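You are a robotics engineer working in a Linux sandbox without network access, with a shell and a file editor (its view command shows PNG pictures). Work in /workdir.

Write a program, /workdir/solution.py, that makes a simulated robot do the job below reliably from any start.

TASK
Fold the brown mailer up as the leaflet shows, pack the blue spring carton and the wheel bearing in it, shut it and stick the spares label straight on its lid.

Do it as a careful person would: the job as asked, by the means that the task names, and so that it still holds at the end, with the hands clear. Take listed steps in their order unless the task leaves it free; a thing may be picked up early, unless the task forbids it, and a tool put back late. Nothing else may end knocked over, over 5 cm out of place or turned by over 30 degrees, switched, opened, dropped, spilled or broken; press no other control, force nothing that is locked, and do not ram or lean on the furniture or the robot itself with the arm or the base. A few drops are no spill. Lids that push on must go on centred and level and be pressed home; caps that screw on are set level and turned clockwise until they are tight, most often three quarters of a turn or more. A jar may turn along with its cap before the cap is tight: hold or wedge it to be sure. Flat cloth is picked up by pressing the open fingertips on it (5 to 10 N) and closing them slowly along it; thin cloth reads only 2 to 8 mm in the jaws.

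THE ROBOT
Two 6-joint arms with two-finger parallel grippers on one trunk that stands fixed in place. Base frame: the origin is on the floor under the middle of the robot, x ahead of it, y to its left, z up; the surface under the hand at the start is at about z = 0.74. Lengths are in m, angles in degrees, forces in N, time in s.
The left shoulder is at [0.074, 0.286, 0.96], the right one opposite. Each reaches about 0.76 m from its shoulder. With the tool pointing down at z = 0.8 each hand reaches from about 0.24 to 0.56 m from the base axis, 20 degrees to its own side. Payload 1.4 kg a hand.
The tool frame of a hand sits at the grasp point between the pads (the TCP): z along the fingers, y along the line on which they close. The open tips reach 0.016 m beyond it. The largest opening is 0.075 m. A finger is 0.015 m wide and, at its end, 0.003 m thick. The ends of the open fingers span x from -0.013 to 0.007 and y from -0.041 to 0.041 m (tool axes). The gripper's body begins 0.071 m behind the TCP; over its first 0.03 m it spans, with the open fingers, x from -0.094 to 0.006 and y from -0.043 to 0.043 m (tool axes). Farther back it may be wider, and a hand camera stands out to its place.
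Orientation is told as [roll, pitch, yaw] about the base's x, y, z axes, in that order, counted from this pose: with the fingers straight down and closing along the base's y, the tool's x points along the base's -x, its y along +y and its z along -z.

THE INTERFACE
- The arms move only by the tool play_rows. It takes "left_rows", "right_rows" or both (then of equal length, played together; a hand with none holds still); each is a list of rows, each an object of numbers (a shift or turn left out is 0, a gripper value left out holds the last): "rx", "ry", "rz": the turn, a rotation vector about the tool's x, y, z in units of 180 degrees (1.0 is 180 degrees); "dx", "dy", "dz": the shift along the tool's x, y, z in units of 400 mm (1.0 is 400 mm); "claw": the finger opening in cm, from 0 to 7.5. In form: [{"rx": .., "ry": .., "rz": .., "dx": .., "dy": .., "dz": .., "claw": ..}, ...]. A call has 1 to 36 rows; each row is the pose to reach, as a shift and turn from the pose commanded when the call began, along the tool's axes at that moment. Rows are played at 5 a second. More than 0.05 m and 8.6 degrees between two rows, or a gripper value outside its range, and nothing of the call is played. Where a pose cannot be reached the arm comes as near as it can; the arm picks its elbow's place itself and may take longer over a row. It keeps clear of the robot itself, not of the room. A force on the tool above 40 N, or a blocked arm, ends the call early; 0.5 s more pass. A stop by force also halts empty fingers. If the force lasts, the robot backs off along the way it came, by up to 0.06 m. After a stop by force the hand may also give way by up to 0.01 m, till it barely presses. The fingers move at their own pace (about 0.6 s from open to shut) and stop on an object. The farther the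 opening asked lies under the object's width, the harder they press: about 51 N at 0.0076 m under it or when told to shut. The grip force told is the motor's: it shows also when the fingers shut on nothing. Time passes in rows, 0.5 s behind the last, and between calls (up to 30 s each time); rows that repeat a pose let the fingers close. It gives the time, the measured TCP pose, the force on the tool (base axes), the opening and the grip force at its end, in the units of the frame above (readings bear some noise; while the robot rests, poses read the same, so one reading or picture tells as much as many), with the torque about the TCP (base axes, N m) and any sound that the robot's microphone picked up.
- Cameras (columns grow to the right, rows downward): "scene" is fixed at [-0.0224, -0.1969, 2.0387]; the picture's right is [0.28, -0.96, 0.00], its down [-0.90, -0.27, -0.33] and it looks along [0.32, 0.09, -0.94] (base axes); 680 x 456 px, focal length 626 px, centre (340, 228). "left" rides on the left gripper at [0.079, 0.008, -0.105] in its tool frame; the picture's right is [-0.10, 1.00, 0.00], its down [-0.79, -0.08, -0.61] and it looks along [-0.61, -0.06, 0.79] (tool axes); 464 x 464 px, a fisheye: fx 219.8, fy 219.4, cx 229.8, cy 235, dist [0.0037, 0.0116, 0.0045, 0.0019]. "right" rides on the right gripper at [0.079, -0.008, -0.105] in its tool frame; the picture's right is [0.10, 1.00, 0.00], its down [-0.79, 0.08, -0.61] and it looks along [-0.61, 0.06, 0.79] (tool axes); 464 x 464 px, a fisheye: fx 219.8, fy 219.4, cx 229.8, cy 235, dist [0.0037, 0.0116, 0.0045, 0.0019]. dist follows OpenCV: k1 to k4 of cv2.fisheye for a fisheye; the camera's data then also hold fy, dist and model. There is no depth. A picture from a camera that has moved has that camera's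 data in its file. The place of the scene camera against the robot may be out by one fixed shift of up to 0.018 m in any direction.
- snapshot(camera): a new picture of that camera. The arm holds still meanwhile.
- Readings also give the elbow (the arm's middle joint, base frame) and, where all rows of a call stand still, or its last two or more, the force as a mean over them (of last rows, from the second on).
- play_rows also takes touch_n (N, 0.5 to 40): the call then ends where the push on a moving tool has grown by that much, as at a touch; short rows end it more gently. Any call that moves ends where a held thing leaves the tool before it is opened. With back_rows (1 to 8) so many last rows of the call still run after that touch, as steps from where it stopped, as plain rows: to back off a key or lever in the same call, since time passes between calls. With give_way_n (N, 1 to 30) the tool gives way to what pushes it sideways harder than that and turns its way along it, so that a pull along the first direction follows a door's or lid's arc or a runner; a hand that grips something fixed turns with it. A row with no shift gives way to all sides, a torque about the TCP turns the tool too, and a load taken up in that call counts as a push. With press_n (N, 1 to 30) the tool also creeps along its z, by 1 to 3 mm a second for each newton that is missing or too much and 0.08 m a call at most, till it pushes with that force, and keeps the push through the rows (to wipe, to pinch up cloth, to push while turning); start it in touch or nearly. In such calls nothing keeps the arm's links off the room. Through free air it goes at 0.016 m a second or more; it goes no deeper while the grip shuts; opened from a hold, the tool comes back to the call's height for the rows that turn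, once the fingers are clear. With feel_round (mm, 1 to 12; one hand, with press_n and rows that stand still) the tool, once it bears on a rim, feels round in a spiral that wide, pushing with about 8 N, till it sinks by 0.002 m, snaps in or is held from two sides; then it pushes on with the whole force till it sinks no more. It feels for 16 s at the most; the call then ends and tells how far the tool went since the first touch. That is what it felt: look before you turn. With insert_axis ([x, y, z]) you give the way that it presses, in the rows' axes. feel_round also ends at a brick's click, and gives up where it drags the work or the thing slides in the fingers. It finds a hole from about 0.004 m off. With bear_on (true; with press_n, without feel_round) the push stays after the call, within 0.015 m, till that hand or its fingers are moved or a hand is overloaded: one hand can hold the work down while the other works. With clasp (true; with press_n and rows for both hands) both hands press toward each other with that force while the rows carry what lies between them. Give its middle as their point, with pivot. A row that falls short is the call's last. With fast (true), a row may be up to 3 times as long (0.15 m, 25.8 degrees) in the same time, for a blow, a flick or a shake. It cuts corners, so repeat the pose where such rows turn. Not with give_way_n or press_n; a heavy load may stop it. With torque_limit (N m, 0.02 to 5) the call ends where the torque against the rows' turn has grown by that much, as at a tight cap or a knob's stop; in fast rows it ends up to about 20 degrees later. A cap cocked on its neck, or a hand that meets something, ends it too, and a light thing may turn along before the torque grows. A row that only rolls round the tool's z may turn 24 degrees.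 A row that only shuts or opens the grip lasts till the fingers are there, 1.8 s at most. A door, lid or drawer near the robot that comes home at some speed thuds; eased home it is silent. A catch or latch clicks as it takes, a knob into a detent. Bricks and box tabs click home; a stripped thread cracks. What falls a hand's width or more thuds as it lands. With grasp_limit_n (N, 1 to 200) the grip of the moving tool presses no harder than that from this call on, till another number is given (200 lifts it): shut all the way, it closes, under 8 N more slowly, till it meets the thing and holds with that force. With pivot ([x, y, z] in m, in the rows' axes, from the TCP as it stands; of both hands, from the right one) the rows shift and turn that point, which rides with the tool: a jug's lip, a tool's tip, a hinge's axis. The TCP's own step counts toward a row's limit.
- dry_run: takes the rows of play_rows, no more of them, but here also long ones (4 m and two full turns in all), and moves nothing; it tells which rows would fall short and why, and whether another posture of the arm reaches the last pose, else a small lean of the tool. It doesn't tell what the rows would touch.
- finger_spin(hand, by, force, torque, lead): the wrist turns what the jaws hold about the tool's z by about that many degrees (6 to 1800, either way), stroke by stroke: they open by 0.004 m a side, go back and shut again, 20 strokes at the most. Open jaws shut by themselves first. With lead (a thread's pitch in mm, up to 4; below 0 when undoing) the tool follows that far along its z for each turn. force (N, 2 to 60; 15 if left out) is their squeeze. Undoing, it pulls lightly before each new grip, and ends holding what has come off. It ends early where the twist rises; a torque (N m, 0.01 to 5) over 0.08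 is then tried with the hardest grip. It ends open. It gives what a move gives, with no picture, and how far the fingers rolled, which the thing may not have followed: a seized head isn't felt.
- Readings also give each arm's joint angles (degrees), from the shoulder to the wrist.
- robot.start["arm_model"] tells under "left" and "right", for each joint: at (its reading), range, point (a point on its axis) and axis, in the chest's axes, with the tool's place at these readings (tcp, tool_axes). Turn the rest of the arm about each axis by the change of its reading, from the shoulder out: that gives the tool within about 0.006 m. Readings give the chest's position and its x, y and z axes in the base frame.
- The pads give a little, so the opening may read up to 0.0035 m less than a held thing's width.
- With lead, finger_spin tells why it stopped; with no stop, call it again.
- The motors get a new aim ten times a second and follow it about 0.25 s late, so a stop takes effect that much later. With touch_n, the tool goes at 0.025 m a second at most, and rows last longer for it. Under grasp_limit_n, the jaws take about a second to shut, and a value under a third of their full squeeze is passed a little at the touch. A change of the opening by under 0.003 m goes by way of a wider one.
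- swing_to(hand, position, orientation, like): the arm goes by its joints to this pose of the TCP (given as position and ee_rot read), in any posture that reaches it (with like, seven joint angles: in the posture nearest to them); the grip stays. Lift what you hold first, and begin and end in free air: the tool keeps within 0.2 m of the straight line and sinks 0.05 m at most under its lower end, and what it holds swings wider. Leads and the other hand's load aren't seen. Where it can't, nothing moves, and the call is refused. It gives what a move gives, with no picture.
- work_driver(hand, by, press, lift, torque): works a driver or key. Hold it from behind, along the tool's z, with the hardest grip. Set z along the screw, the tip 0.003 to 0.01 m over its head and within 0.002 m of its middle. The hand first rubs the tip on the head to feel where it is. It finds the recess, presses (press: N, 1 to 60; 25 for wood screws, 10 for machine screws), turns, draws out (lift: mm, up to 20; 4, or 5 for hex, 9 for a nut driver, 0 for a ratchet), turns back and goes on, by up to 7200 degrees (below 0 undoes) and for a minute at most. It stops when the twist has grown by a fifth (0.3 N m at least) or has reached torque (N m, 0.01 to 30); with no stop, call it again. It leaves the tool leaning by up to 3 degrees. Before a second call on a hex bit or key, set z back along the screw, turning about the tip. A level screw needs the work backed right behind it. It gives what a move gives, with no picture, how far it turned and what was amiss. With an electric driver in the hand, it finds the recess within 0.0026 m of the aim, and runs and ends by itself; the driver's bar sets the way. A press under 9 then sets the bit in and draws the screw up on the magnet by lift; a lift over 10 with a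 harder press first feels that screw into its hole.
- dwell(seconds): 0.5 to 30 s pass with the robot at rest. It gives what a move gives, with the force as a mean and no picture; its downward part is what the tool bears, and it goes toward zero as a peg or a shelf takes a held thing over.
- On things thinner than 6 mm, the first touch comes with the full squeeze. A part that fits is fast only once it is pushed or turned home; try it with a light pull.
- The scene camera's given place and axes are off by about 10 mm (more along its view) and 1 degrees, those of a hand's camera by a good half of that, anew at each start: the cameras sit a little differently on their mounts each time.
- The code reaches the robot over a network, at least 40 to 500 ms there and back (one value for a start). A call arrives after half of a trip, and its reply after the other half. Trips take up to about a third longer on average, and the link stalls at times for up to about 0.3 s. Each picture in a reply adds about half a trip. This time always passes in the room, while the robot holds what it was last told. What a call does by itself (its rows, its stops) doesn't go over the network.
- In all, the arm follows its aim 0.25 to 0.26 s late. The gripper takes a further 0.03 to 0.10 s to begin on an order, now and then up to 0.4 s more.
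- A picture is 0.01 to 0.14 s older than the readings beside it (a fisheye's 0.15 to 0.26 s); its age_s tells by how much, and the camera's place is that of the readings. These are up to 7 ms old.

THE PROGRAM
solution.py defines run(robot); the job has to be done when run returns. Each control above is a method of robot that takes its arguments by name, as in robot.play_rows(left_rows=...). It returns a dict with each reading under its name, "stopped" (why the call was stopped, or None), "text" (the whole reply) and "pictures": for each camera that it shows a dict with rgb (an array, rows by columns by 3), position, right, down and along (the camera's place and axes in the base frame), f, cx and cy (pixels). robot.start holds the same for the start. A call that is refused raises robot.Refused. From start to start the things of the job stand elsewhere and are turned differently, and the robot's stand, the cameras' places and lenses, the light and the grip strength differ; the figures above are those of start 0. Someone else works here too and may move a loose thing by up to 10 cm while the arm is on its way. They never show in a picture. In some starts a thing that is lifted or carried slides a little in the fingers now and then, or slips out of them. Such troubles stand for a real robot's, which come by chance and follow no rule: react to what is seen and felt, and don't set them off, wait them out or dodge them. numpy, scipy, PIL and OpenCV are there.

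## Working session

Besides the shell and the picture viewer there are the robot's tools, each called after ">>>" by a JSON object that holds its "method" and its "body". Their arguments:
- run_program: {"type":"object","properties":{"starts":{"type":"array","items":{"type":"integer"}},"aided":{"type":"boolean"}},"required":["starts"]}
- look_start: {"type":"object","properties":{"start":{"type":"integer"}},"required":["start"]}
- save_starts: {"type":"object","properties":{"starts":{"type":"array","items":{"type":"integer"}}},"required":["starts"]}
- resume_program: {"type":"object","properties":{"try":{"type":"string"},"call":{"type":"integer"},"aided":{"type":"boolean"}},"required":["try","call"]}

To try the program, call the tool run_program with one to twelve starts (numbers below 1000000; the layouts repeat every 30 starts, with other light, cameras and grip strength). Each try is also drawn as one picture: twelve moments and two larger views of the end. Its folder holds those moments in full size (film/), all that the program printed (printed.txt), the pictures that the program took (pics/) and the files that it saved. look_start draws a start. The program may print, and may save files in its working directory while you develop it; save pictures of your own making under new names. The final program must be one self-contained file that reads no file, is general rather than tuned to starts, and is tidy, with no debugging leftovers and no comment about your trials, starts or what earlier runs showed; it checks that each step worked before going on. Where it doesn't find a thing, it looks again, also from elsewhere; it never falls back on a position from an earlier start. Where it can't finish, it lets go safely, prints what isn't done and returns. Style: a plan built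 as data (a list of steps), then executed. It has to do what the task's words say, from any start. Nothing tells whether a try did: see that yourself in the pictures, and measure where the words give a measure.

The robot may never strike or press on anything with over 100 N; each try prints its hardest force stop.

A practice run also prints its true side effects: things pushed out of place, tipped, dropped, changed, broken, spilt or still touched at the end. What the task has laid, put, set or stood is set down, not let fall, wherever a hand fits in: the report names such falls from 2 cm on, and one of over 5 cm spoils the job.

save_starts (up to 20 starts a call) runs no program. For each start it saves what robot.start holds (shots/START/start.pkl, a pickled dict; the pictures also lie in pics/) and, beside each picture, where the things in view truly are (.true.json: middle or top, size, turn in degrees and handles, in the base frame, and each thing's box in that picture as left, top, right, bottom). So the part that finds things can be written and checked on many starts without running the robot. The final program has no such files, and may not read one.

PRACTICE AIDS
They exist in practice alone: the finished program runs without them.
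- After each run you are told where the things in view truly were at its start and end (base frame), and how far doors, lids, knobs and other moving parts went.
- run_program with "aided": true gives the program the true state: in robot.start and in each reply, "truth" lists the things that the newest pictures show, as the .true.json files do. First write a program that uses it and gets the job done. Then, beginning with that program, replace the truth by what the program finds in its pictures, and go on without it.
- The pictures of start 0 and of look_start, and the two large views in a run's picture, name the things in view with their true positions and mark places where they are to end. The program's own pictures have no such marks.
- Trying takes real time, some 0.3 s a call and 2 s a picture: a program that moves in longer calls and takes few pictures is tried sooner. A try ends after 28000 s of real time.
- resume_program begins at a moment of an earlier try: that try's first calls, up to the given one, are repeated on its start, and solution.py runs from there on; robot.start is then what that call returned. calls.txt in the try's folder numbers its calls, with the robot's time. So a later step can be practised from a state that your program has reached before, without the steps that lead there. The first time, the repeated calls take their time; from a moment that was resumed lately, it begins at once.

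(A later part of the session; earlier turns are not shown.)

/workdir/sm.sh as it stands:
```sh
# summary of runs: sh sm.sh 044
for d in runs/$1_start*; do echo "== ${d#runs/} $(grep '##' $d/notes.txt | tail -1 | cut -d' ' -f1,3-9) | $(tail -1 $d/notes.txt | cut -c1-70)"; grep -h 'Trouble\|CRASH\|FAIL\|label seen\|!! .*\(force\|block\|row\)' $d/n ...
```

>>> {"method": "run_program", "body": {"starts": [2,4,6,14,18,0], "aided": true}}

```text
start 2: the program ran to its end; ended at 764 s after 336 calls; force stops 0; side effects: none; picture: runs/044_start2/film.png
truly, at the start (base frame, m): brown mailer middle [0.482, -0.135, 0.741], turned -109.0 degrees; blue spring carton middle [0.406, 0.163, 0.749], turned -151.0 degrees; brown mailer inside top [0.486, -0.136, 0.743], turned -109.0 degrees; wheel bearing middle [0.571, 0.121, 0.748], turned -164.0 degrees; spares label middle [0.584, -0.396, 0.815], turned -110.0 degrees; brown mailer right front ear middle [0.365, -0.216, 0.741], turned to -0.0 degrees (shut 90.0, open 0.0); brown mailer right wall top middle [0.432, -0.282, 0.741], turned to 0.0 degrees (shut 90.0, open 0.0); brown mailer right outer wall middle [0.442, -0.251, 0.741], turned to -0.0 degrees (shut 90.0, open 0.0); brown mailer right inner wall middle [0.421, -0.313, 0.741], turned to 0.0 degrees (shut 90.0, open 0.0); brown mailer front wall middle [0.401, -0.107, 0.741], turned to 0.0 degrees (shut 90.0, open 0.0); brown mailer right back ear middle [0.525, -0.271, 0.741], turned to 0.0 degrees (shut 90.0, open 0.0); brown mailer back wall middle [0.564, -0.163, 0.741], turned to -0.0 degrees (shut 90.0, open 0.0); brown mailer left front ear middle [0.44, 0.001, 0.741], turned to -0.0 degrees (shut 90.0, open 0.0); brown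 mailer right lid wing middle [0.611, -0.288, 0.741], turned to 0.0 degrees (shut 90.0, open 0.0); brown mailer left outer wall middle [0.522, -0.018, 0.741], turned to -0.0 degrees (shut 90.0, open 0.0); label feeder middle [0.62, -0.409, 0.777], turned -110.0 degrees
truly, at the end (base frame, m): brown mailer middle [0.468, 0.166, 0.741], turned -88.0 degrees; blue spring carton middle [0.379, 0.526, 0.749], turned -142.0 degrees; brown mailer inside top [0.472, 0.166, 0.743], turned -88.0 degrees; wheel bearing middle [0.52, 0.525, 0.748], turned -122.0 degrees; spares label middle [0.584, -0.396, 0.815], turned -110.0 degrees; brown mailer left inner wall middle [0.462, 0.354, 0.742], turned to -0.0 degrees (shut 90.0, open 0.0); brown mailer left front ear middle [0.403, 0.278, 0.769], turned to -6.0 degrees (shut 90.0, open 0.0); brown mailer left lid wing middle [0.519, 0.271, 0.856], turned to 0.4 degrees (shut 90.0, open 0.0); brown mailer left wall top middle [0.463, 0.321, 0.742], turned to -0.1 degrees (shut 90.0, open 0.0); brown mailer left outer wall middle [0.464, 0.288, 0.742], turned to 0.3 degrees (shut 90.0, open 0.0); brown mailer left back ear middle [0.521, 0.282, 0.77], turned to -1.0 degrees (shut 90.0, open 0.0); label feeder middle [0.62, -0.409, 0.777], turned -110.0 degrees; brown mailer tuck flap middle [0.509, 0.167, 0.933], turned to 27.4 degrees (shut 90.0, open 0.0); brown mailer lid middle [0.523, 0.167, 0.855], turned to 1.5 degrees (shut 90.0, open 0.0); brown mailer front wall middle [0.409, 0.164, 0.771], turned to 86.1 degrees (shut 90.0, open 0.0); brown mailer back wall middle [0.524, 0.167, 0.771], turned to 90.0 degrees (shut 90.0, open 0.0)
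truly, parts that move: brown mailer right front ear turns from 90 (shut) to 0 (open) degrees: -0 at the start, -17.5 to 157.2 on the way, 89.5 at the end; brown mailer right wall top turns from 90 (shut) to 0 (open) degrees: 0 at the start, 0 to 98.8 on the way, 69.8 at the end; brown mailer right outer wall turns from 90 (shut) to 0 (open) degrees: -0 at the start, -0.1 to 90.6 on the way, 89.7 at the end; brown mailer right inner wall turns from 90 (shut) to 0 (open) degrees: 0 at the start, 0 to 110.8 on the way, 107 at the end; brown mailer front wall turns from 90 (shut) to 0 (open) degrees: 0 at the start, 0 to 144.2 on the way, 86.1 at the end; brown mailer right back ear turns from 90 (shut) to 0 (open) degrees: 0 at the start, -1.3 to 172 on the way, 89.5 at the end; brown mailer back wall turns from 90 (shut) to 0 (open) degrees: -0 at the start, -0.1 to 138.3 on the way, 90 at the end; brown mailer left front ear turns from 90 (shut) to 0 (open) degrees: -0 at the start, -17.5 to -0 on the way, -6 at the end

start 4: the program ran to its end; ended at 1196 s after 560 calls; force stops 0; side effects: none; picture: runs/044_start4/film.png
truly, at the start (base frame, m): brown mailer middle [0.447, -0.015, 0.741], turned 70.0 degrees; blue spring carton middle [0.565, 0.283, 0.749], turned -110.0 degrees; brown mailer inside top [0.443, -0.014, 0.743], turned 70.0 degrees; wheel bearing middle [0.454, 0.325, 0.748], turned -176.0 degrees; spares label middle [0.384, -0.357, 0.815], turned -53.0 degrees; brown mailer left lid wing middle [0.251, -0.054, 0.741], turned to 0.0 degrees (shut 90.0, open 0.0); brown mailer left back ear middle [0.328, -0.094, 0.741], turned to 0.0 degrees (shut 90.0, open 0.0); brown mailer lid middle [0.287, 0.043, 0.741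], turned to -0.0 degrees (shut 90.0, open 0.0); brown mailer back wall middle [0.366, 0.014, 0.741], turned to -0.0 degrees (shut 90.0, open 0.0); brown mailer left outer wall middle [0.405, -0.131, 0.741], turned to -0.0 degrees (shut 90.0, open 0.0); brown mailer left wall top middle [0.394, -0.162, 0.741], turned to 0.0 degrees (shut 90.0, open 0.0); brown mailer tuck flap middle [0.211, 0.07, 0.741], turned to -0.0 degrees (shut 90.0, open 0.0); brown mailer left inner wall middle [0.383, -0.192, 0.741], turned to 0.0 degrees (shut 90.0, open 0.0); brown mailer right lid wing middle [0.322, 0.141, 0.741], turned to 0.0 degrees (shut 90.0, open 0.0); brown mailer left front ear middle [0.487, -0.152, 0.741], turned to -0.0 degrees (shut 90.0, open 0.0); brown mailer right back ear middle [0.407, 0.121, 0.741], turned to 0.0 degrees (shut 90.0, open 0.0)
truly, at the end (base frame, m): brown mailer middle [0.426, 0.05, 0.741], turned -85.0 degrees; blue spring carton middle [0.427, 0.083, 0.752], turned -176.0 degrees; brown mailer inside top [0.43, 0.05, 0.743], turned -85.0 degrees; wheel bearing middle [0.432, 0.022, 0.751], turned -172.0 degrees; spares label middle [0.384, -0.357, 0.815], turned -53.0 degrees; label feeder middle [0.414, -0.334, 0.777], turned -53.0 degrees; brown mailer left lid wing middle [0.478, 0.158, 0.856], turned to -0.5 degrees (shut 90.0, open 0.0); brown mailer left wall top middle [0.419, 0.14, 0.801], turned to 81.0 degrees (shut 90.0, open 0.0); brown mailer left outer wall middle [0.418, 0.143, 0.771], turned to 89.6 degrees (shut 90.0, open 0.0); brown mailer left front ear middle [0.385, 0.137, 0.771], turned to 89.5 degrees (shut 90.0, open 0.0); brown mailer left inner wall middle [0.419, 0.136, 0.773], turned to 98.2 degrees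 (shut 90.0, open 0.0)
truly, parts that move: brown mailer left lid wing turns from 90 (shut) to 0 (open) degrees: 0 at the start, -0.6 to 0.9 on the way, -0.5 at the end; brown mailer left back ear turns from 90 (shut) to 0 (open) degrees: 0 at the start, -5.3 to 165.5 on the way, 89.5 at the end; brown mailer lid turns from 90 (shut) to 0 (open) degrees: -0 at the start, -0.1 to 12.7 on the way, 1.2 at the end; brown mailer back wall turns from 90 (shut) to 0 (open) degrees: -0 at the start, -0.2 to 138.2 on the way, 87.4 at the end; brown mailer left outer wall turns from 90 (shut) to 0 (open) degrees: -0 at the start, -0 to 90.5 on the way, 89.6 at the end; brown mailer left wall top turns from 90 (shut) to 0 (open) degrees: 0 at the start, -0.1 to 98.5 on the way, 81 at the end; brown mailer tuck flap turns from 90 (shut) to 0 (open) degrees: -0 at the start, -0 to 70.2 on the way, 28.3 at the end; brown mailer left inner wall turns from 90 (shut) to 0 (open) degrees: 0 at the start, -0.1 to 108.3 on the way, 98.2 at the end

start 6: the program ran to its end; ended at 754 s after 343 calls; force stops 0; side effects: none; picture: runs/044_start6/film.png
truly, at the start (base frame, m): brown mailer middle [0.339, 0.018, 0.741], turned -71.0 degrees; blue spring carton middle [0.558, 0.348, 0.749], turned -138.0 degrees; brown mailer inside top [0.343, 0.019, 0.743], turned -71.0 degrees; wheel bearing middle [0.311, 0.313, 0.748], turned -58.0 degrees; spares label middle [0.387, -0.388, 0.815], turned -65.0 degrees; brown mailer right front ear middle [0.295, -0.118, 0.741], turned to -0.0 degrees (shut 90.0, open 0.0); brown mailer left inner wall middle [0.279, 0.196, 0.741], turned to 0.0 degrees (shut 90.0, open 0.0); brown mailer right outer wall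 middle [0.378, -0.099, 0.741], turned to -0.0 degrees (shut 90.0, open 0.0); brown mailer left wall top middle [0.289, 0.166, 0.741], turned to 0.0 degrees (shut 90.0, open 0.0); brown mailer right wall top middle [0.389, -0.13, 0.741], turned to 0.0 degrees (shut 90.0, open 0.0); brown mailer left back ear middle [0.383, 0.154, 0.741], turned to 0.0 degrees (shut 90.0, open 0.0); brown mailer left outer wall middle [0.3, 0.134, 0.741], turned to -0.0 degrees (shut 90.0, open 0.0); brown mailer right inner wall middle [0.399, -0.161, 0.741], turned to 0.0 degrees (shut 90.0, open 0.0); brown mailer front wall middle [0.258, -0.01, 0.741], turned to 0.0 degrees (shut 90.0, open 0.0); brown mailer left lid wing middle [0.468, 0.171, 0.741], turned to 0.0 degrees (shut 90.0, open 0.0); brown mailer right back ear middle [0.456, -0.064, 0.741], turned to 0.0 degrees (shut 90.0, open 0.0)
truly, at the end (base frame, m): brown mailer middle [0.427, 0.169, 0.741], turned -87.0 degrees; blue spring carton middle [0.378, 0.54, 0.749], turned -143.0 degrees; brown mailer inside top [0.431, 0.169, 0.743], turned -87.0 degrees; wheel bearing middle [0.285, 0.598, 0.748], turned -5.0 degrees; spares label middle [0.387, -0.388, 0.815], turned -65.0 degrees; label feeder middle [0.422, -0.372, 0.777], turned -65.0 degrees; brown mailer left inner wall middle [0.417, 0.357, 0.742], turned to -0.0 degrees (shut 90.0, open 0.0); brown mailer left front ear middle [0.36, 0.28, 0.769], turned to -6.8 degrees (shut 90.0, open 0.0); brown mailer left wall top middle [0.419, 0.325, 0.742], turned to 0.1 degrees (shut 90.0, open 0.0); brown mailer left lid wing middle [0.512, 0.277, 0.851], turned to 0.3 degrees (shut 90.0, open 0.0); brown mailer left outer wall middle [0.421, 0.292, 0.742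], turned to 0.1 degrees (shut 90.0, open 0.0); brown mailer left back ear middle [0.486, 0.287, 0.768], turned to -0.9 degrees (shut 90.0, open 0.0); brown mailer tuck flap middle [0.528, 0.174, 0.928], turned to 28.8 degrees (shut 90.0, open 0.0); brown mailer front wall middle [0.369, 0.166, 0.771], turned to 86.3 degrees (shut 90.0, open 0.0); brown mailer lid middle [0.518, 0.174, 0.85], turned to 1.1 degrees (shut 90.0, open 0.0); brown mailer back wall middle [0.493, 0.173, 0.77], turned to 72.0 degrees (shut 90.0, open 0.0)
truly, parts that move: brown mailer right front ear turns from 90 (shut) to 0 (open) degrees: -0 at the start, -18.2 to 160.8 on the way, 84.4 at the end; brown mailer left inner wall turns from 90 (shut) to 0 (open) degrees: 0 at the start, 0 to 0 on the way, -0 at the end; brown mailer right outer wall turns from 90 (shut) to 0 (open) degrees: -0 at the start, -0.2 to 90.6 on the way, 49 at the end; brown mailer left wall top turns from 90 (shut) to 0 (open) degrees: 0 at the start, -0.1 to 0.1 on the way, 0.1 at the end; brown mailer right wall top turns from 90 (shut) to 0 (open) degrees: 0 at the start, 0 to 98.1 on the way, 49.2 at the end; brown mailer left back ear turns from 90 (shut) to 0 (open) degrees: 0 at the start, -4.5 to 0.4 on the way, -0.9 at the end; brown mailer left outer wall turns from 90 (shut) to 0 (open) degrees: -0 at the start, -0.1 to 0.4 on the way, 0.1 at the end; brown mailer right inner wall turns from 90 (shut) to 0 (open) degrees: 0 at the start, 0 to 111.5 on the way, 65.9 at the end

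start 14: the program ran to its end; ended at 938 s after 456 calls; force stops 0; side effects: none; picture: runs/044_start14/film.png
truly, at the start (base frame, m): brown mailer middle [0.488, 0.017, 0.741], turned 119.0 degrees; blue spring carton middle [0.307, 0.464, 0.749], turned -5.0 degrees; brown mailer inside top [0.484, 0.015, 0.743], turned 119.0 degrees; wheel bearing middle [0.454, 0.263, 0.748], turned -157.0 degrees; spares label middle [0.346, -0.347, 0.815], turned -118.0 degrees; brown mailer right inner wall middle [0.397, 0.181, 0.741], turned to 0.0 degrees (shut 90.0, open 0.0); brown mailer tuck flap middle [0.268, -0.105, 0.741], turned to -0.0 degrees (shut 90.0, open 0.0); brown mailer right back ear middle [0.358, 0.076, 0.741], turned to 0.0 degrees (shut 90.0, open 0.0); brown mailer right wall top middle [0.413, 0.153, 0.741], turned to 0.0 degrees (shut 90.0, open 0.0); brown mailer lid middle [0.339, -0.066, 0.741], turned to -0.0 degrees (shut 90.0, open 0.0); brown mailer right lid wing middle [0.288, 0.025, 0.741], turned to 0.0 degrees (shut 90.0, open 0.0); brown mailer right outer wall middle [0.429, 0.124, 0.741], turned to -0.0 degrees (shut 90.0, open 0.0); brown mailer left lid wing middle [0.388, -0.157, 0.741], turned to 0.0 degrees (shut 90.0, open 0.0); brown mailer back wall middle [0.412, -0.025, 0.741], turned to -0.0 degrees (shut 90.0, open 0.0); brown mailer right front ear middle [0.507, 0.158, 0.741], turned to -0.0 degrees (shut 90.0, open 0.0); brown mailer left back ear middle [0.469, -0.125, 0.741], turned to 0.0 degrees (shut 90.0, open 0.0)
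truly, at the end (base frame, m): brown mailer middle [0.439, 0.169, 0.741], turned -84.0 degrees; blue spring carton middle [0.328, 0.597, 0.749], turned 50.0 degrees; brown mailer inside top [0.443, 0.169, 0.743], turned -84.0 degrees; wheel bearing middle [0.458, 0.59, 0.748], turned -118.0 degrees; spares label middle [0.346, -0.347, 0.815], turned -118.0 degrees; label feeder middle [0.38, -0.365, 0.777], turned -118.0 degrees; brown mailer left inner wall middle [0.418, 0.356, 0.742], turned to -0.0 degrees (shut 90.0, open 0.0); brown mailer left lid wing middle [0.5, 0.28, 0.855], turned to 0.3 degrees (shut 90.0, open 0.0); brown mailer left wall top middle [0.422, 0.324, 0.742], turned to -0.1 degrees (shut 90.0, open 0.0); brown mailer left front ear middle [0.365, 0.276, 0.769], turned to -8.5 degrees (shut 90.0, open 0.0); brown mailer left outer wall middle [0.425, 0.291, 0.742], turned to 0.1 degrees (shut 90.0, open 0.0); brown mailer left back ear middle [0.487, 0.29, 0.769], turned to -0.8 degrees (shut 90.0, open 0.0); brown mailer tuck flap middle [0.509, 0.176, 0.932], turned to 30.1 degrees (shut 90.0, open 0.0); brown mailer lid middle [0.512, 0.177, 0.854], turned to 1.4 degrees (shut 90.0, open 0.0); brown mailer front wall middle [0.381, 0.162, 0.771], turned to 86.8 degrees (shut 90.0, open 0.0); brown mailer back wall middle [0.5, 0.175, 0.771], turned to 80.9 degrees (shut 90.0, open 0.0)
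truly, parts that move: brown mailer right inner wall turns from 90 (shut) to 0 (open) degrees: 0 at the start, -0.1 to 112.2 on the way, 65.2 at the end; brown mailer tuck flap turns from 90 (shut) to 0 (open) degrees: -0 at the start, -0 to 70.2 on the way, 30.1 at the end; brown mailer right back ear turns from 90 (shut) to 0 (open) degrees: 0 at the start, -1.3 to 171.8 on the way, 89 at the end; brown mailer right wall top turns from 90 (shut) to 0 (open) degrees: 0 at the start, -0.3 to 98 on the way, 35.7 at the end; brown mailer lid turns from 90 (shut) to 0 (open) degrees: -0 at the start, -4 to 12.6 on the way, 1.4 at the end; brown mailer right lid wing turns from 90 (shut) to 0 (open) degrees: 0 at the start, -1.8 to 0.4 on the way, -0.9 at the end; brown mailer right outer wall turns from 90 (shut) to 0 (open) degrees: -0 at the start, -0 to 90.7 on the way, 40.8 at the end; brown mailer left lid wing turns from 90 (shut) to 0 (open) degrees: 0 at the start, -0.1 to 0.5 on the way, 0.3 at the end

start 18: the program ran to its end; ended at 1072 s after 479 calls; force stops 0; side effects: none; picture: runs/044_start18/film.png
truly, at the start (base frame, m): brown mailer middle [0.495, 0.038, 0.741], turned 42.0 degrees; blue spring carton middle [0.55, 0.482, 0.749], turned 146.0 degrees; brown mailer inside top [0.493, 0.041, 0.743], turned 42.0 degrees; wheel bearing middle [0.516, 0.337, 0.748], turned 46.0 degrees; spares label middle [0.425, -0.215, 0.815], turned -93.0 degrees; brown mailer tuck flap middle [0.328, 0.225, 0.741], turned to -0.0 degrees (shut 90.0, open 0.0); brown mailer lid middle [0.382, 0.165, 0.741], turned to -0.0 degrees (shut 90.0, open 0.0); brown mailer left lid wing middle [0.304, 0.097, 0.741], turned to 0.0 degrees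 (shut 90.0, open 0.0); brown mailer right lid wing middle [0.459, 0.234, 0.741], turned to 0.0 degrees (shut 90.0, open 0.0); brown mailer back wall middle [0.438, 0.102, 0.741], turned to -0.0 degrees (shut 90.0, open 0.0); brown mailer left back ear middle [0.353, 0.024, 0.741], turned to 0.0 degrees (shut 90.0, open 0.0); brown mailer right back ear middle [0.525, 0.177, 0.741], turned to 0.0 degrees (shut 90.0, open 0.0); label feeder middle [0.463, -0.217, 0.777], turned -93.0 degrees; brown mailer left outer wall middle [0.404, -0.044, 0.741], turned to -0.0 degrees (shut 90.0, open 0.0); brown mailer right outer wall middle [0.587, 0.119, 0.741], turned to -0.0 degrees (shut 90.0, open 0.0); brown mailer left wall top middle [0.379, -0.066, 0.741], turned to 0.0 degrees (shut 90.0, open 0.0)
truly, at the end (base frame, m): brown mailer middle [0.486, 0.017, 0.741], turned -82.0 degrees; spares label middle [0.479, 0.002, 0.85], turned -83.0 degrees; label feeder middle [0.463, -0.217, 0.777], turned -93.0 degrees; brown mailer left wall top middle [0.472, 0.106, 0.801], turned to 81.0 degrees (shut 90.0, open 0.0); brown mailer left lid wing middle [0.471, 0.098, 0.816], turned to 88.8 degrees (shut 90.0, open 0.0); brown mailer left outer wall middle [0.472, 0.109, 0.771], turned to 89.6 degrees (shut 90.0, open 0.0)
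truly, parts that move: brown mailer tuck flap turns from 90 (shut) to 0 (open) degrees: -0 at the start, -0.9 to 97.8 on the way, 42.2 at the end; brown mailer lid turns from 90 (shut) to 0 (open) degrees: -0 at the start, -1.1 to 86 on the way, 52.2 at the end; brown mailer left lid wing turns from 90 (shut) to 0 (open) degrees: 0 at the start, 0 to 156.5 on the way, 88.8 at the end; brown mailer right lid wing turns from 90 (shut) to 0 (open) degrees: 0 at the start, 0 to 168.1 on the way, 95.6 at the end; brown mailer back wall turns from 90 (shut) to 0 (open) degrees: -0 at the start, -0.5 to 138.6 on the way, 91.1 at the end; brown mailer left back ear turns from 90 (shut) to 0 (open) degrees: 0 at the start, -6 to 164.2 on the way, 89.5 at the end; brown mailer right back ear turns from 90 (shut) to 0 (open) degrees: 0 at the start, -1.2 to 172 on the way, 89.5 at the end; brown mailer left outer wall turns from 90 (shut) to 0 (open) degrees: -0 at the start, -0.2 to 90.5 on the way, 89.6 at the end

start 0: the program ran to its end; ended at 1214 s after 499 calls; force stops 0; side effects: none; picture: runs/044_start0/film.png
truly, at the start (base frame, m): brown mailer middle [0.322, -0.147, 0.741], turned -98.0 degrees; blue spring carton middle [0.367, 0.288, 0.749], turned 104.0 degrees; brown mailer inside top [0.326, -0.148, 0.743], turned -98.0 degrees; wheel bearing middle [0.511, 0.111, 0.748], turned -177.0 degrees; spares label middle [0.431, -0.405, 0.815], turned -70.0 degrees; brown mailer right back ear middle [0.391, -0.272, 0.741], turned to 0.0 degrees (shut 90.0, open 0.0); brown mailer right outer wall middle [0.306, -0.269, 0.741], turned to -0.0 degrees (shut 90.0, open 0.0); brown mailer right wall top middle [0.301, -0.301,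 0.741], turned to 0.0 degrees (shut 90.0, open 0.0); brown mailer back wall middle [0.407, -0.158, 0.741], turned to -0.0 degrees (shut 90.0, open 0.0); brown mailer right inner wall middle [0.297, -0.334, 0.741], turned to 0.0 degrees (shut 90.0, open 0.0); brown mailer left inner wall middle [0.347, 0.04, 0.741], turned to 0.0 degrees (shut 90.0, open 0.0); brown mailer left front ear middle [0.253, -0.022, 0.741], turned to -0.0 degrees (shut 90.0, open 0.0); brown mailer left wall top middle [0.342, 0.008, 0.741], turned to 0.0 degrees (shut 90.0, open 0.0); brown mailer right lid wing middle [0.478, -0.272, 0.741], turned to 0.0 degrees (shut 90.0, open 0.0); brown mailer right front ear middle [0.223, -0.25, 0.741], turned to -0.0 degrees (shut 90.0, open 0.0); brown mailer left outer wall middle [0.338, -0.025, 0.741], turned to -0.0 degrees (shut 90.0, open 0.0)
truly, at the end (base frame, m): brown mailer middle [0.415, 0.02, 0.741], turned -84.0 degrees; spares label middle [0.421, 0.0, 0.8], turned -83.0 degrees; label feeder middle [0.466, -0.392, 0.777], turned -70.0 degrees; brown mailer left wall top middle [0.406, 0.109, 0.801], turned to 80.8 degrees (shut 90.0, open 0.0); brown mailer left outer wall middle [0.406, 0.113, 0.771], turned to 89.6 degrees (shut 90.0, open 0.0); brown mailer left inner wall middle [0.406, 0.106, 0.773], turned to 98.4 degrees (shut 90.0, open 0.0); brown mailer left lid wing middle [0.407, 0.1, 0.777], turned to 92.4 degrees (shut 90.0, open 0.0)
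truly, parts that move: brown mailer right back ear turns from 90 (shut) to 0 (open) degrees: 0 at the start, -1.3 to 172 on the way, 89.5 at the end; brown mailer right outer wall turns from 90 (shut) to 0 (open) degrees: -0 at the start, -0 to 90.8 on the way, 89.6 at the end; brown mailer right wall top turns from 90 (shut) to 0 (open) degrees: 0 at the start, 0 to 98 on the way, 81.4 at the end; brown mailer back wall turns from 90 (shut) to 0 (open) degrees: -0 at the start, -0.1 to 138.2 on the way, 91.3 at the end; brown mailer right inner wall turns from 90 (shut) to 0 (open) degrees: 0 at the start, 0 to 110.8 on the way, 97.8 at the end; brown mailer left inner wall turns from 90 (shut) to 0 (open) degrees: 0 at the start, -0.1 to 109.7 on the way, 98.4 at the end; brown mailer left front ear turns from 90 (shut) to 0 (open) degrees: -0 at the start, -18.5 to 172 on the way, 89.5 at the end; brown mailer left wall top turns from 90 (shut) to 0 (open) degrees: 0 at the start, -0.1 to 97.6 on the way, 80.8 at the end
```

```bash
cd /workdir && sh sm.sh 044 2>&1 | cut -c1-220 | head -150
```

```text
== 044_start0 498 t1212 The mailer is packed, shut and | 499 label true [3. 4. -2.] 1.1
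166 T: stand the back wall up: there is no room to raise the back wall
463 label seen [3. 5.] -0.0 agree 0.97 score 0.76 None
498 label seen [3. 3.] 1.8 agree 0.89 score 0.73 true [3. 4. -2.] 1.1
  x2 pick the front wall up
== 044_start14 455 t937 Not done: click the right wall's | 456 label true [486. -147. 13.] -34.1
278 T: click the right wall's tabs home: no click was heard
323 T: click the right wall's tabs home: no click was heard
365 T: click the right wall's tabs home: no click was heard
407 T: click the right wall's tabs home: no click was heard
449 T: click the right wall's tabs home: no click was heard
  x2 roll the right wall over the ears
== 044_start18 478 t1062 Not done: see that the label | 479 label true [-3. -9. 48.] -1.2
385 T: take the label: the feeder isn't where it was
404 label seen [9. 11.] 5.4 agree 0.82 score 0.66 true [-6. 6. 19.] 2.7
418 label seen [-0. -8.] -0.6 agree 0.98 score 0.78 true [-8. -17. 15.] -1.8
432 label seen [3. -26.] 0.0 agree 0.98 score 0.78 true [-4. -23. 16.] -1.4
468 label seen [15. -17.] 16.5 agree 0.70 score 0.64 true [-3. -9. 48.] -1.2
469 label seen [14. -16.] 15.5 agree 0.70 score 0.64 true [-3. -9. 48.] -1.2
469 T: see that the label sits straight: it didn't take
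471 label seen [12. -13.] 17.0 agree 0.70 score 0.64 true [-3. -9. 48.] -1.2
472 label seen [11. -12.] 15.5 agree 0.71 score 0.64 true [-3. -9. 48.] -1.2
472 T: see that the label sits straight: it didn't take
474 label seen [10. -11.] 17.0 agree 0.70 score 0.64 true [-3. -9. 48.] -1.2
475 label seen [9. -10.] 16.5 agree 0.71 score 0.65 true [-3. -9. 48.] -1.2
475 T: see that the label sits straight: it didn't take
477 label seen [10. -4.] 16.5 agree 0.70 score 0.64 true [-3. -9. 48.] -1.2
478 label seen [10. -3.] 16.5 agree 0.71 score 0.64 true [-3. -9. 48.] -1.2
478 T: see that the label sits straight: it didn't take
  x2 see that the label sits straight
  x2 see that the label sits straight
  x2 see that the label sits straight
  x2 see that the label sits straight
== 044_start2 335 t764 Not done: click the right wall's | 336 label true [548. 99. 13.] -21.7
138 T: stand the back wall up: there is no room to raise the back wall
239 T: click the right wall's tabs home: no click was heard
261 T: click the right wall's tabs home: no click was heard
270 T: click the right wall's tabs home: the mailer has moved
287 T: click the right wall's tabs home: no click was heard
329 T: click the right wall's tabs home: no click was heard
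== 044_start4 559 t1196 Not done: fold the lid's left | 560 label true [385. -77. 13.] 32.0
153 T: stand the back wall up: there is no room to raise the back wall
260 T: click the right wall's tabs home: no click was heard
269 T: roll the right wall over the ears: the mailer has moved
439 T: fold the lid's left wing in: it didn't take
476 T: fold the lid's left wing in: it didn't take
485 T: fold the lid's left wing in: the mailer has moved
517 T: fold the lid's left wing in: it didn't take
553 T: fold the lid's left wing in: it didn't take
  x2 fold the lid's left wing in
  x2 fold the lid's left wing in
  x2 fold the lid's left wing in
  x2 fold the lid's left wing in
== 044_start6 342 t754 Not done: roll the right wall | 343 label true [537. -70. 13.] 21.9
138 T: stand the back wall up: there is no room to raise the back wall
262 T: click the right wall's tabs home: no click was heard
271 T: click the right wall's tabs home: the mailer has moved
288 T: click the right wall's tabs home: no click was heard
329 T: click the right wall's tabs home: no click was heard
340 T: roll the right wall over the ears: the left hand missed the tuck flap
  x2 roll the right wall over the ears
```

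```bash
cd /workdir && wc -l src/*.py && cat src/job.py
```

```text
    62 src/clear.py
   293 src/close.py
   233 src/core.py
    64 src/exp.py
    91 src/find.py
    54 src/flat0.py
   269 src/job.py
   162 src/lab.py
   112 src/mailer.py
     4 src/main.py
   327 src/moves.py
   203 src/moves0.py
   316 src/opening.py
    89 src/plan.py
   177 src/push.py
     1 src/res.py
   226 src/rig.py
    50 src/rig0.py
   157 src/sight.py
   268 src/spots.py
    46 src/tips.py
   163 src/world.py
    51 src/x0.py
    28 src/x1.py
    15 src/x10.py
    40 src/x11.py
    63 src/x12.py
    70 src/x13.py
    64 src/x14.py
    51 src/x15.py
    21 src/x16.py
    33 src/x17.py
    28 src/x2.py
    54 src/x3.py
    74 src/x4.py
    41 src/x5.py
    63 src/x6.py
    23 src/x7.py
    24 src/x8.py
    30 src/x9.py
    39 src/y1.py
     3 src/y2.py
     6 src/y3.py
     6 src/y4.py
    11 src/z1.py
     5 src/z2.py
    17 src/z3.py
    17 src/z4.py
  4244 total


# ----------------------------------------------------------- folding the tray

SIDE_PLACES = {"right": [(x, y, yaw) for y in (0.16, 0.18, 0.13, 0.2) for x in (0.42, 0.4, 0.44) for yaw in (-90, -84, -97)],
               "left": [(x, y, yaw) for y in (0.04, 0.07, 0.01, 0.1) for x in (0.42, 0.44, 0.4) for yaw in (-88, -82, -95)]}
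HOLDS = {"right": Stance("left", "tuck flap", -1, 30, 35, 45), "left": Stance("right", "right outer wall", -1, -38, -20)}
FRONT_HOLDS = [Stance("left", "front wall", -1, pitch, along) for along in (-55, -35) for pitch in (-35, -25, -45)]
PRISING_TILTS = (-4.3, -5.8, -3.0, -7.0)
TILT_SPINS = (0, 14, 26)
BACK_WAYS = [(Stance("left", "tuck flap", 1, pitch, along), slant) for along in (-30, -15, 0) for pitch in (-38, -33)
             for slant in ((0, -32, 40), (10, -36, 40))]
TILT, HAND_OVER, WALL_BEND, EAR_BEND = 48.0, 95.0, 148.0, 167.0


def arc_lag(wall):
    return float(np.interp(wall, (0, 40, HAND_OVER, WALL_BEND), (LOWEST, 20, 4, 0)))


class Tray(Opening):
    """Standing the four walls up and locking them."""

    def stands(self, name, least):
        return self.world.fold(name) >= least

    def pick_up(self, name, *sides):
        """Raise a flat flap far enough for the fingers to take it."""
        stance = need(self.pick_up_way(self.world.box(), name, sides), f"no hand can get at the {name}")
        self.park(other(stance.side))
        tilts = cycle(PRISING_TILTS)
        tilt = next(tilts)
        for attempt in range(6):
            if self.stands(name, 7.5):
                self.scoop(stance)
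            elif not self.prise(stance, tilt, min(17 + 2 * attempt, 22)):
                tilt = next(tilts)
            self.inspect(stance.side, name)
            if self.stands(name, RAISED):
                return

    def drag(self):
        """Draw the blank to its station by the tuck flap."""
        stance, path = need(self.drag_way(self.world.box(), self.station), "the tuck flap is out of reach")
        self.park("right")
        site, _ = self.grasp(stance)
        there = Site(self.station, stance)
        self.move("left", [Site(raised(p, 3), stance).on(50) for p in (site.box, *path)] + [there.on(80), there.on(45)], 0.015, 5)
        self.world.put_box(*self.station[:2, 3], heading(self.station), 0.008, 3)
        self.release(there, 45)
        self.expect({stance.name: 38}, 4)
        self.find_mailer("left")

    def front_way(self, box, least=0.002):
        def judge(stance, least):
            return self.margin(stance.side, Site(box, stance).bend_path(LOWEST, WALL_BEND), None, least)

        return self.choose(self.stances("front wall", (-25, -15, -32), (0, 30, -30)), judge, 0.018, least)

    def front_margin(self, box, least):
        """The room for what is left to do on the front wall, with the mailer at this place."""
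        room = (1.0, "")
        if not self.stands("front wall", 82):
            self.front_way(box, least)
            room = self.chosen
        if not self.stands("front wall", RAISED):
            self.pick_up_way(box, "front wall", SIDES, 0.015, least)
            room = min(room, self.chosen)
        return room

    def raise_front(self):
        """Bend the front wall far over and wait, so that it springs back to upright."""
        stance = need(self.front_way(self.world.box()), "no hand can get at the front wall")
        self.park(other(stance.side))
        site, angle = self.grasp(stance)
        self.bend(site, angle, WALL_BEND)
        self.dwell(30)
        self.bend(site, WALL_BEND, UPRIGHT, 1)
        self.release(site, UPRIGHT)
        self.expect({"front wall": UPRIGHT, "left front ear": -8, "right front ear": -8}, 4)
        self.world.loosen_box(0.004, 1.5)
        self.park(stance.side)
        self.inspect("scene", "front wall")

    def back_way(self, box, least=0.002):
        return self.choose(BACK_WAYS, lambda way, least: self.back_margin(box, *way, least), 0.015, least), self.chosen

    def back_margin(self, box, stance, slant, least):
        """The room for swinging the back wall up, with the mailer at this place."""
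        state = {"front wall": UPRIGHT}
        swing = [Site(box, stance).on(LOWEST, 74)] + [handle(box, stance, a, lag=arc_lag(a)) for a in steps(0, WALL_BEND, 37)]
        finger = assuming([floor_finger(box, *slant, 3, 9), floor_finger(box, *slant, 75)],
                          {**state, "back wall": HAND_OVER - 5, "lid": 7, "tuck flap": 5})
        return self.worst(least, lambda: self.margin("left", assuming(swing, state), None, least), lambda: self.margin(
            "right", finger, self.balls_at("left", handle(box, stance, HAND_OVER, lag=arc_lag(HAND_OVER))), least))

    def raise_back(self):
        """Swing the lid over by its tuck flap, while the other hand keeps the floor down at first."""
        def arc(wall, along=0.0, across=0.0):
            cos, sin = cos_sin(wall)
            return handle(self.held_box, stance, wall, (along * cos - across * sin, along * sin + across * cos), arc_lag(wall))

        def finger(height, press=0.0):
            return floor_finger(self.world.box(), *slant, height, press)

        stance, slant = need(self.back_way(self.world.box())[0], "there is no room to raise the back wall")
        self.park("right")
        if self.stands("back wall", 12):
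            self.seize(stance, LOWEST)
        else:
            self.bend(*self.grasp(stance), LOWEST, 1)
        first = max(self.world.fold("back wall"), 0)
        self.go("right", finger(75))
        self.look("right")
        self.move("right", [finger(16)], 0.015)
        self.look("right")
        self.move("right", [finger(3), finger(3, 9)], 0.005, 2.5)
        self.move("left", [arc(a, 1.5, 1.5) for a in steps(first, HAND_OVER - 8, 6)] + [arc(HAND_OVER, -7, 1.8)], 0.015, rest=2)
        self.check_hold()
        self.expect({"back wall": HAND_OVER - 5, "lid": 7, "tuck flap": 5}, 4)
        self.move("right", [finger(3), finger(16), finger(75)], 0.02, rest=0)
        self.park("right")
        self.move("left", [arc(a, np.interp(a, (100, WALL_BEND), (-6, -1.5)), 1.4) for a in steps(HAND_OVER + 4, WALL_BEND, 6)], 0.015)
        self.check_hold()
        self.dwell(30)
        self.leave_back_wall()

    def leave_back_wall(self):
        """Let the back wall come upright, bend the tuck flap to where it is handy, and let go."""
        box, stance = self.held_box, self.holder
        self.move("left", [handle(box, stance, a, (0, -1.5), np.interp(a, (86, WALL_BEND), (20, 0))) for a in steps(WALL_BEND, 86, 6)], 0.02)
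        self.move("left", [handle(box, stance, 86, (0, -7), lag) for lag in (20, 35, 50, 68)], 0.012, rest=4)
        self.move("left", [handle(box, stance, 85, (0, -7), 42), handle(box, stance, 85, lag=42)], 0.015)
        self.move("left", [self.shifted("left", 0, 0, 36), self.shifted("left", 0, 45)], 0.012)
        self.holder = None
        self.expect({"back wall": 81, "lid": 2, "tuck flap": 33, "left back ear": -1, "right back ear": -1}, 5)
        self.world.loosen_box(0.005, 2)
        self.park("left")
        self.inspect("scene", "back wall")

    def side_margin(self, side, box, least):
        """The room for the work on one side, with the mailer at this place."""
        stance, ears = HOLDS[side], {f"{side} front ear": 88, f"{side} back ear": 88}
        state = {"back wall": UPRIGHT, "lid": 0, "tuck flap": 45}
        mate = self.balls_at(stance.side, holding(box, stance))
        return self.worst(
            least, lambda: self.fits([box]), lambda: self.margin(stance.side, [holding(box, stance, 6)], None, least),
            lambda: max(self.tilt_margin(side, box, spin, least) for spin in TILT_SPINS),
            lambda: self.margin(side, self.sweep_path(box, f"{side} back ear", STICKS["back ear"][0], EAR_BEND, state), mate, least),
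            lambda: self.margin(side, self.sweep_path(box, f"{side} front ear", STICKS["front ear"][0], EAR_BEND, state), None, least),
            lambda: self.margin(side, assuming(Roll(box, side).outline(), {**state, **ears}), mate, least))

    def tilt_margin(self, side, box, spin, least):
        box = box @ frame(turn(UP, -SIGN[side] * spin))
        spots = assuming([holding(tipped(box, side, TILT), HOLDS[side])], {f"{side} outer wall": TILT})
        return min(self.fits([box]), self.margin(HOLDS[side].side, spots, None, least))

    def front_hold(self, goal):
        """How the left hand can take the front wall, slide the mailer to the goal and hold it there."""
        def judge(stance, least):
            spots = [Site(box, stance).on(UPRIGHT, 74, claw=SCOOP_GAP), holding(box, stance, 6), holding(blend(box, goal, 0.5), stance)]
            return self.margin("left", spots + [holding(goal, stance, 9)], None, least)

        box = self.world.box()
        return need(self.choose(FRONT_HOLDS, judge, 0.008, -0.004), "the left hand can't get at the front wall")

    def present(self, side):
        """Slide the mailer to where the hands can work on one of its sides."""
        goal = need(self.choose([placed(*p) for p in SIDE_PLACES[side]], lambda box, least: self.side_margin(side, box, least), 0.0105, 0),
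                    f"there is no room to fold the {side} side")
        self.hold(self.front_hold(goal) if side == "right" else HOLDS[side])
        self.shift_box(goal)
        self.places[side] = goal

    def fold_ear(self, side, end):
        if (side, end) == ("right", "front"):
            self.hold(self.front_hold(self.world.box()))
            self.hold_down(9)
        else:
            self.hold(HOLDS[side])
        self.sweep(side, f"{side} {end} ear", STICKS[f"{end} ear"][0], EAR_BEND, 1.4)

    def crease_side(self, side):
        """Tip the mailer over onto a side flap, which then stays raised enough for a finger."""
        self.hold(HOLDS[side])
        self.park(side)
        stance, box = self.holder, self.held_box
        spin = self.choose(TILT_SPINS, lambda spin, least: self.tilt_margin(side, box, spin, least), 0.012, -1)
        turned = box @ frame(turn(UP, -SIGN[side] * spin))
        spots = [holding(box, stance), holding(turned, stance)] + [holding(tipped(turned, side, a), stance) for a in steps(0, TILT, 10)]
        for spot in spots[2:]:
            spot.force = -2.5 * UP
        self.move(stance.side, spots, 0.02, rest=6)
        self.move(stance.side, spots[::-1], 0.02, rest=0)
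        self.expect({f"{side} outer wall": settled(TILT - 5)}, 6)
        self.world.loosen_box(0.005, 2)
        self.steady()

    def roll_side(self, side):
        """Stand a side wall up, roll it over the ears and pinch it till its tabs catch in the floor."""
        self.hold(HOLDS[side])
        self.hold_down(7, 86)
        self.clicks = 0
        curled = self.curl(side) > 45
        roll = self.straddle_side(side) if curled else self.lift_side(side)
        self.insist(side, roll.down(1 if curled else 3), 0.01, 4, rest=1)
        for _ in range(3):
            if self.pinch_side(side, roll):
                break
        self.insist(side, roll.leaving(), 0.015, rest=0, grasp_limit_n=200)
        self.expect(dict(zip(roll.names, (*ROLLED, 90, 90))), 2)
        self.inspect(side, roll.names[0])

    def curl(self, side):
        return self.world.fold(f"{side} wall top") + self.world.fold(f"{side} inner wall")

    def is_rolled(self, side):
        return self.stands(f"{side} outer wall", 80) and self.curl(side) > 160

    def lift_side(self, side):
        """Push a straight side flap upright from below, then bend its upper half over with the upper finger."""
        name = f"{side} outer wall"
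        self.arrive(side, lambda: Roll(self.world.box(), side).under(self.world.fold(name), self.world.fold(name), 152, 0))
        roll, flap = Roll(self.world.box(), side), self.world.fold(name)
        if flap < 10:
            raise Fail(f"the {name} lies too flat")
        low = max(flap - 9, 4)
        self.move(side, [roll.under(low, flap, 142, 0), roll.under(low, flap, 118, 0), roll.under(flap + 10, flap)], 0.012)
        self.move(side, [roll.under(a, flap) for a in steps(flap + 10, 70, 12)], 0.012)
        self.move(side, roll.opening(), 0.012, rest=2)
        self.hold_down(7, 91)
        self.insist(side, roll.over(), 0.01, rest=1)
        return roll

    def straddle_side(self, side):
        """Take a side flap that has sprung open again between the open fingers, and push it upright."""
        name = f"{side} outer wall"
        self.arrive(side, lambda: Roll(self.world.box(), side).behind(self.world.fold(name), 55))
        roll = Roll(self.world.box(), side)
        self.hold_down(7, 91)
        self.insist(side, [roll.behind(a) for a in steps(self.world.fold(name), 80, 12)] + roll.over()[-1:], 0.01, rest=1)
        return roll

    def pinch_side(self, side, roll):
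        """Pinch a rolled wall flat, then ease the grip while pushing it down; tells whether it went flat."""
        rise = np.clip(PINCH_HEIGHT - 1000 * (carry(self.tool(side), (0.004, 0, TIP))[2] - TABLE), -2, 8)
        self.insist(side, roll.shutting(rise)[:-1], 0.01, grasp_limit_n=45)
        self.insist(side, roll.shutting(rise)[-1:], 0.01, rest=9)
        if not self.holds_wall(side):
            return False
        self.insist(side, [roll.seating(rise, 1000 * self.gap(side) - 1, 5)], 0.003, rest=4, grasp_limit_n=6)
        self.insist(side, [roll.seating(rise, 17)], 0.01, rest=4)
        return True

    def latch_side(self, side):
        """Press on top of a rolled wall till both its tabs have clicked home."""
        self.hold(HOLDS[side])
        roll = Roll(self.world.box(), side)
        if apart(self.tool(side), roll.topping(20).pose)[0] > 0.06:
            self.arrive(side, lambda: Roll(self.world.box(), side).topping(30))
            roll = Roll(self.world.box(), side)
        self.move(side, [roll.topping(20), roll.topping(12)], 0.02, rest=3)
        for press in (7, 10):
            self.move(side, [roll.topping(0), roll.topping(0, press)], 0.005, rest=3)
            if self.clicks >= 2:
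                self.finished.add(side)
                break
        self.move(side, [roll.topping(0), roll.topping(30)], 0.015)
        if side not in self.finished:
            raise Fail("no click was heard")
```

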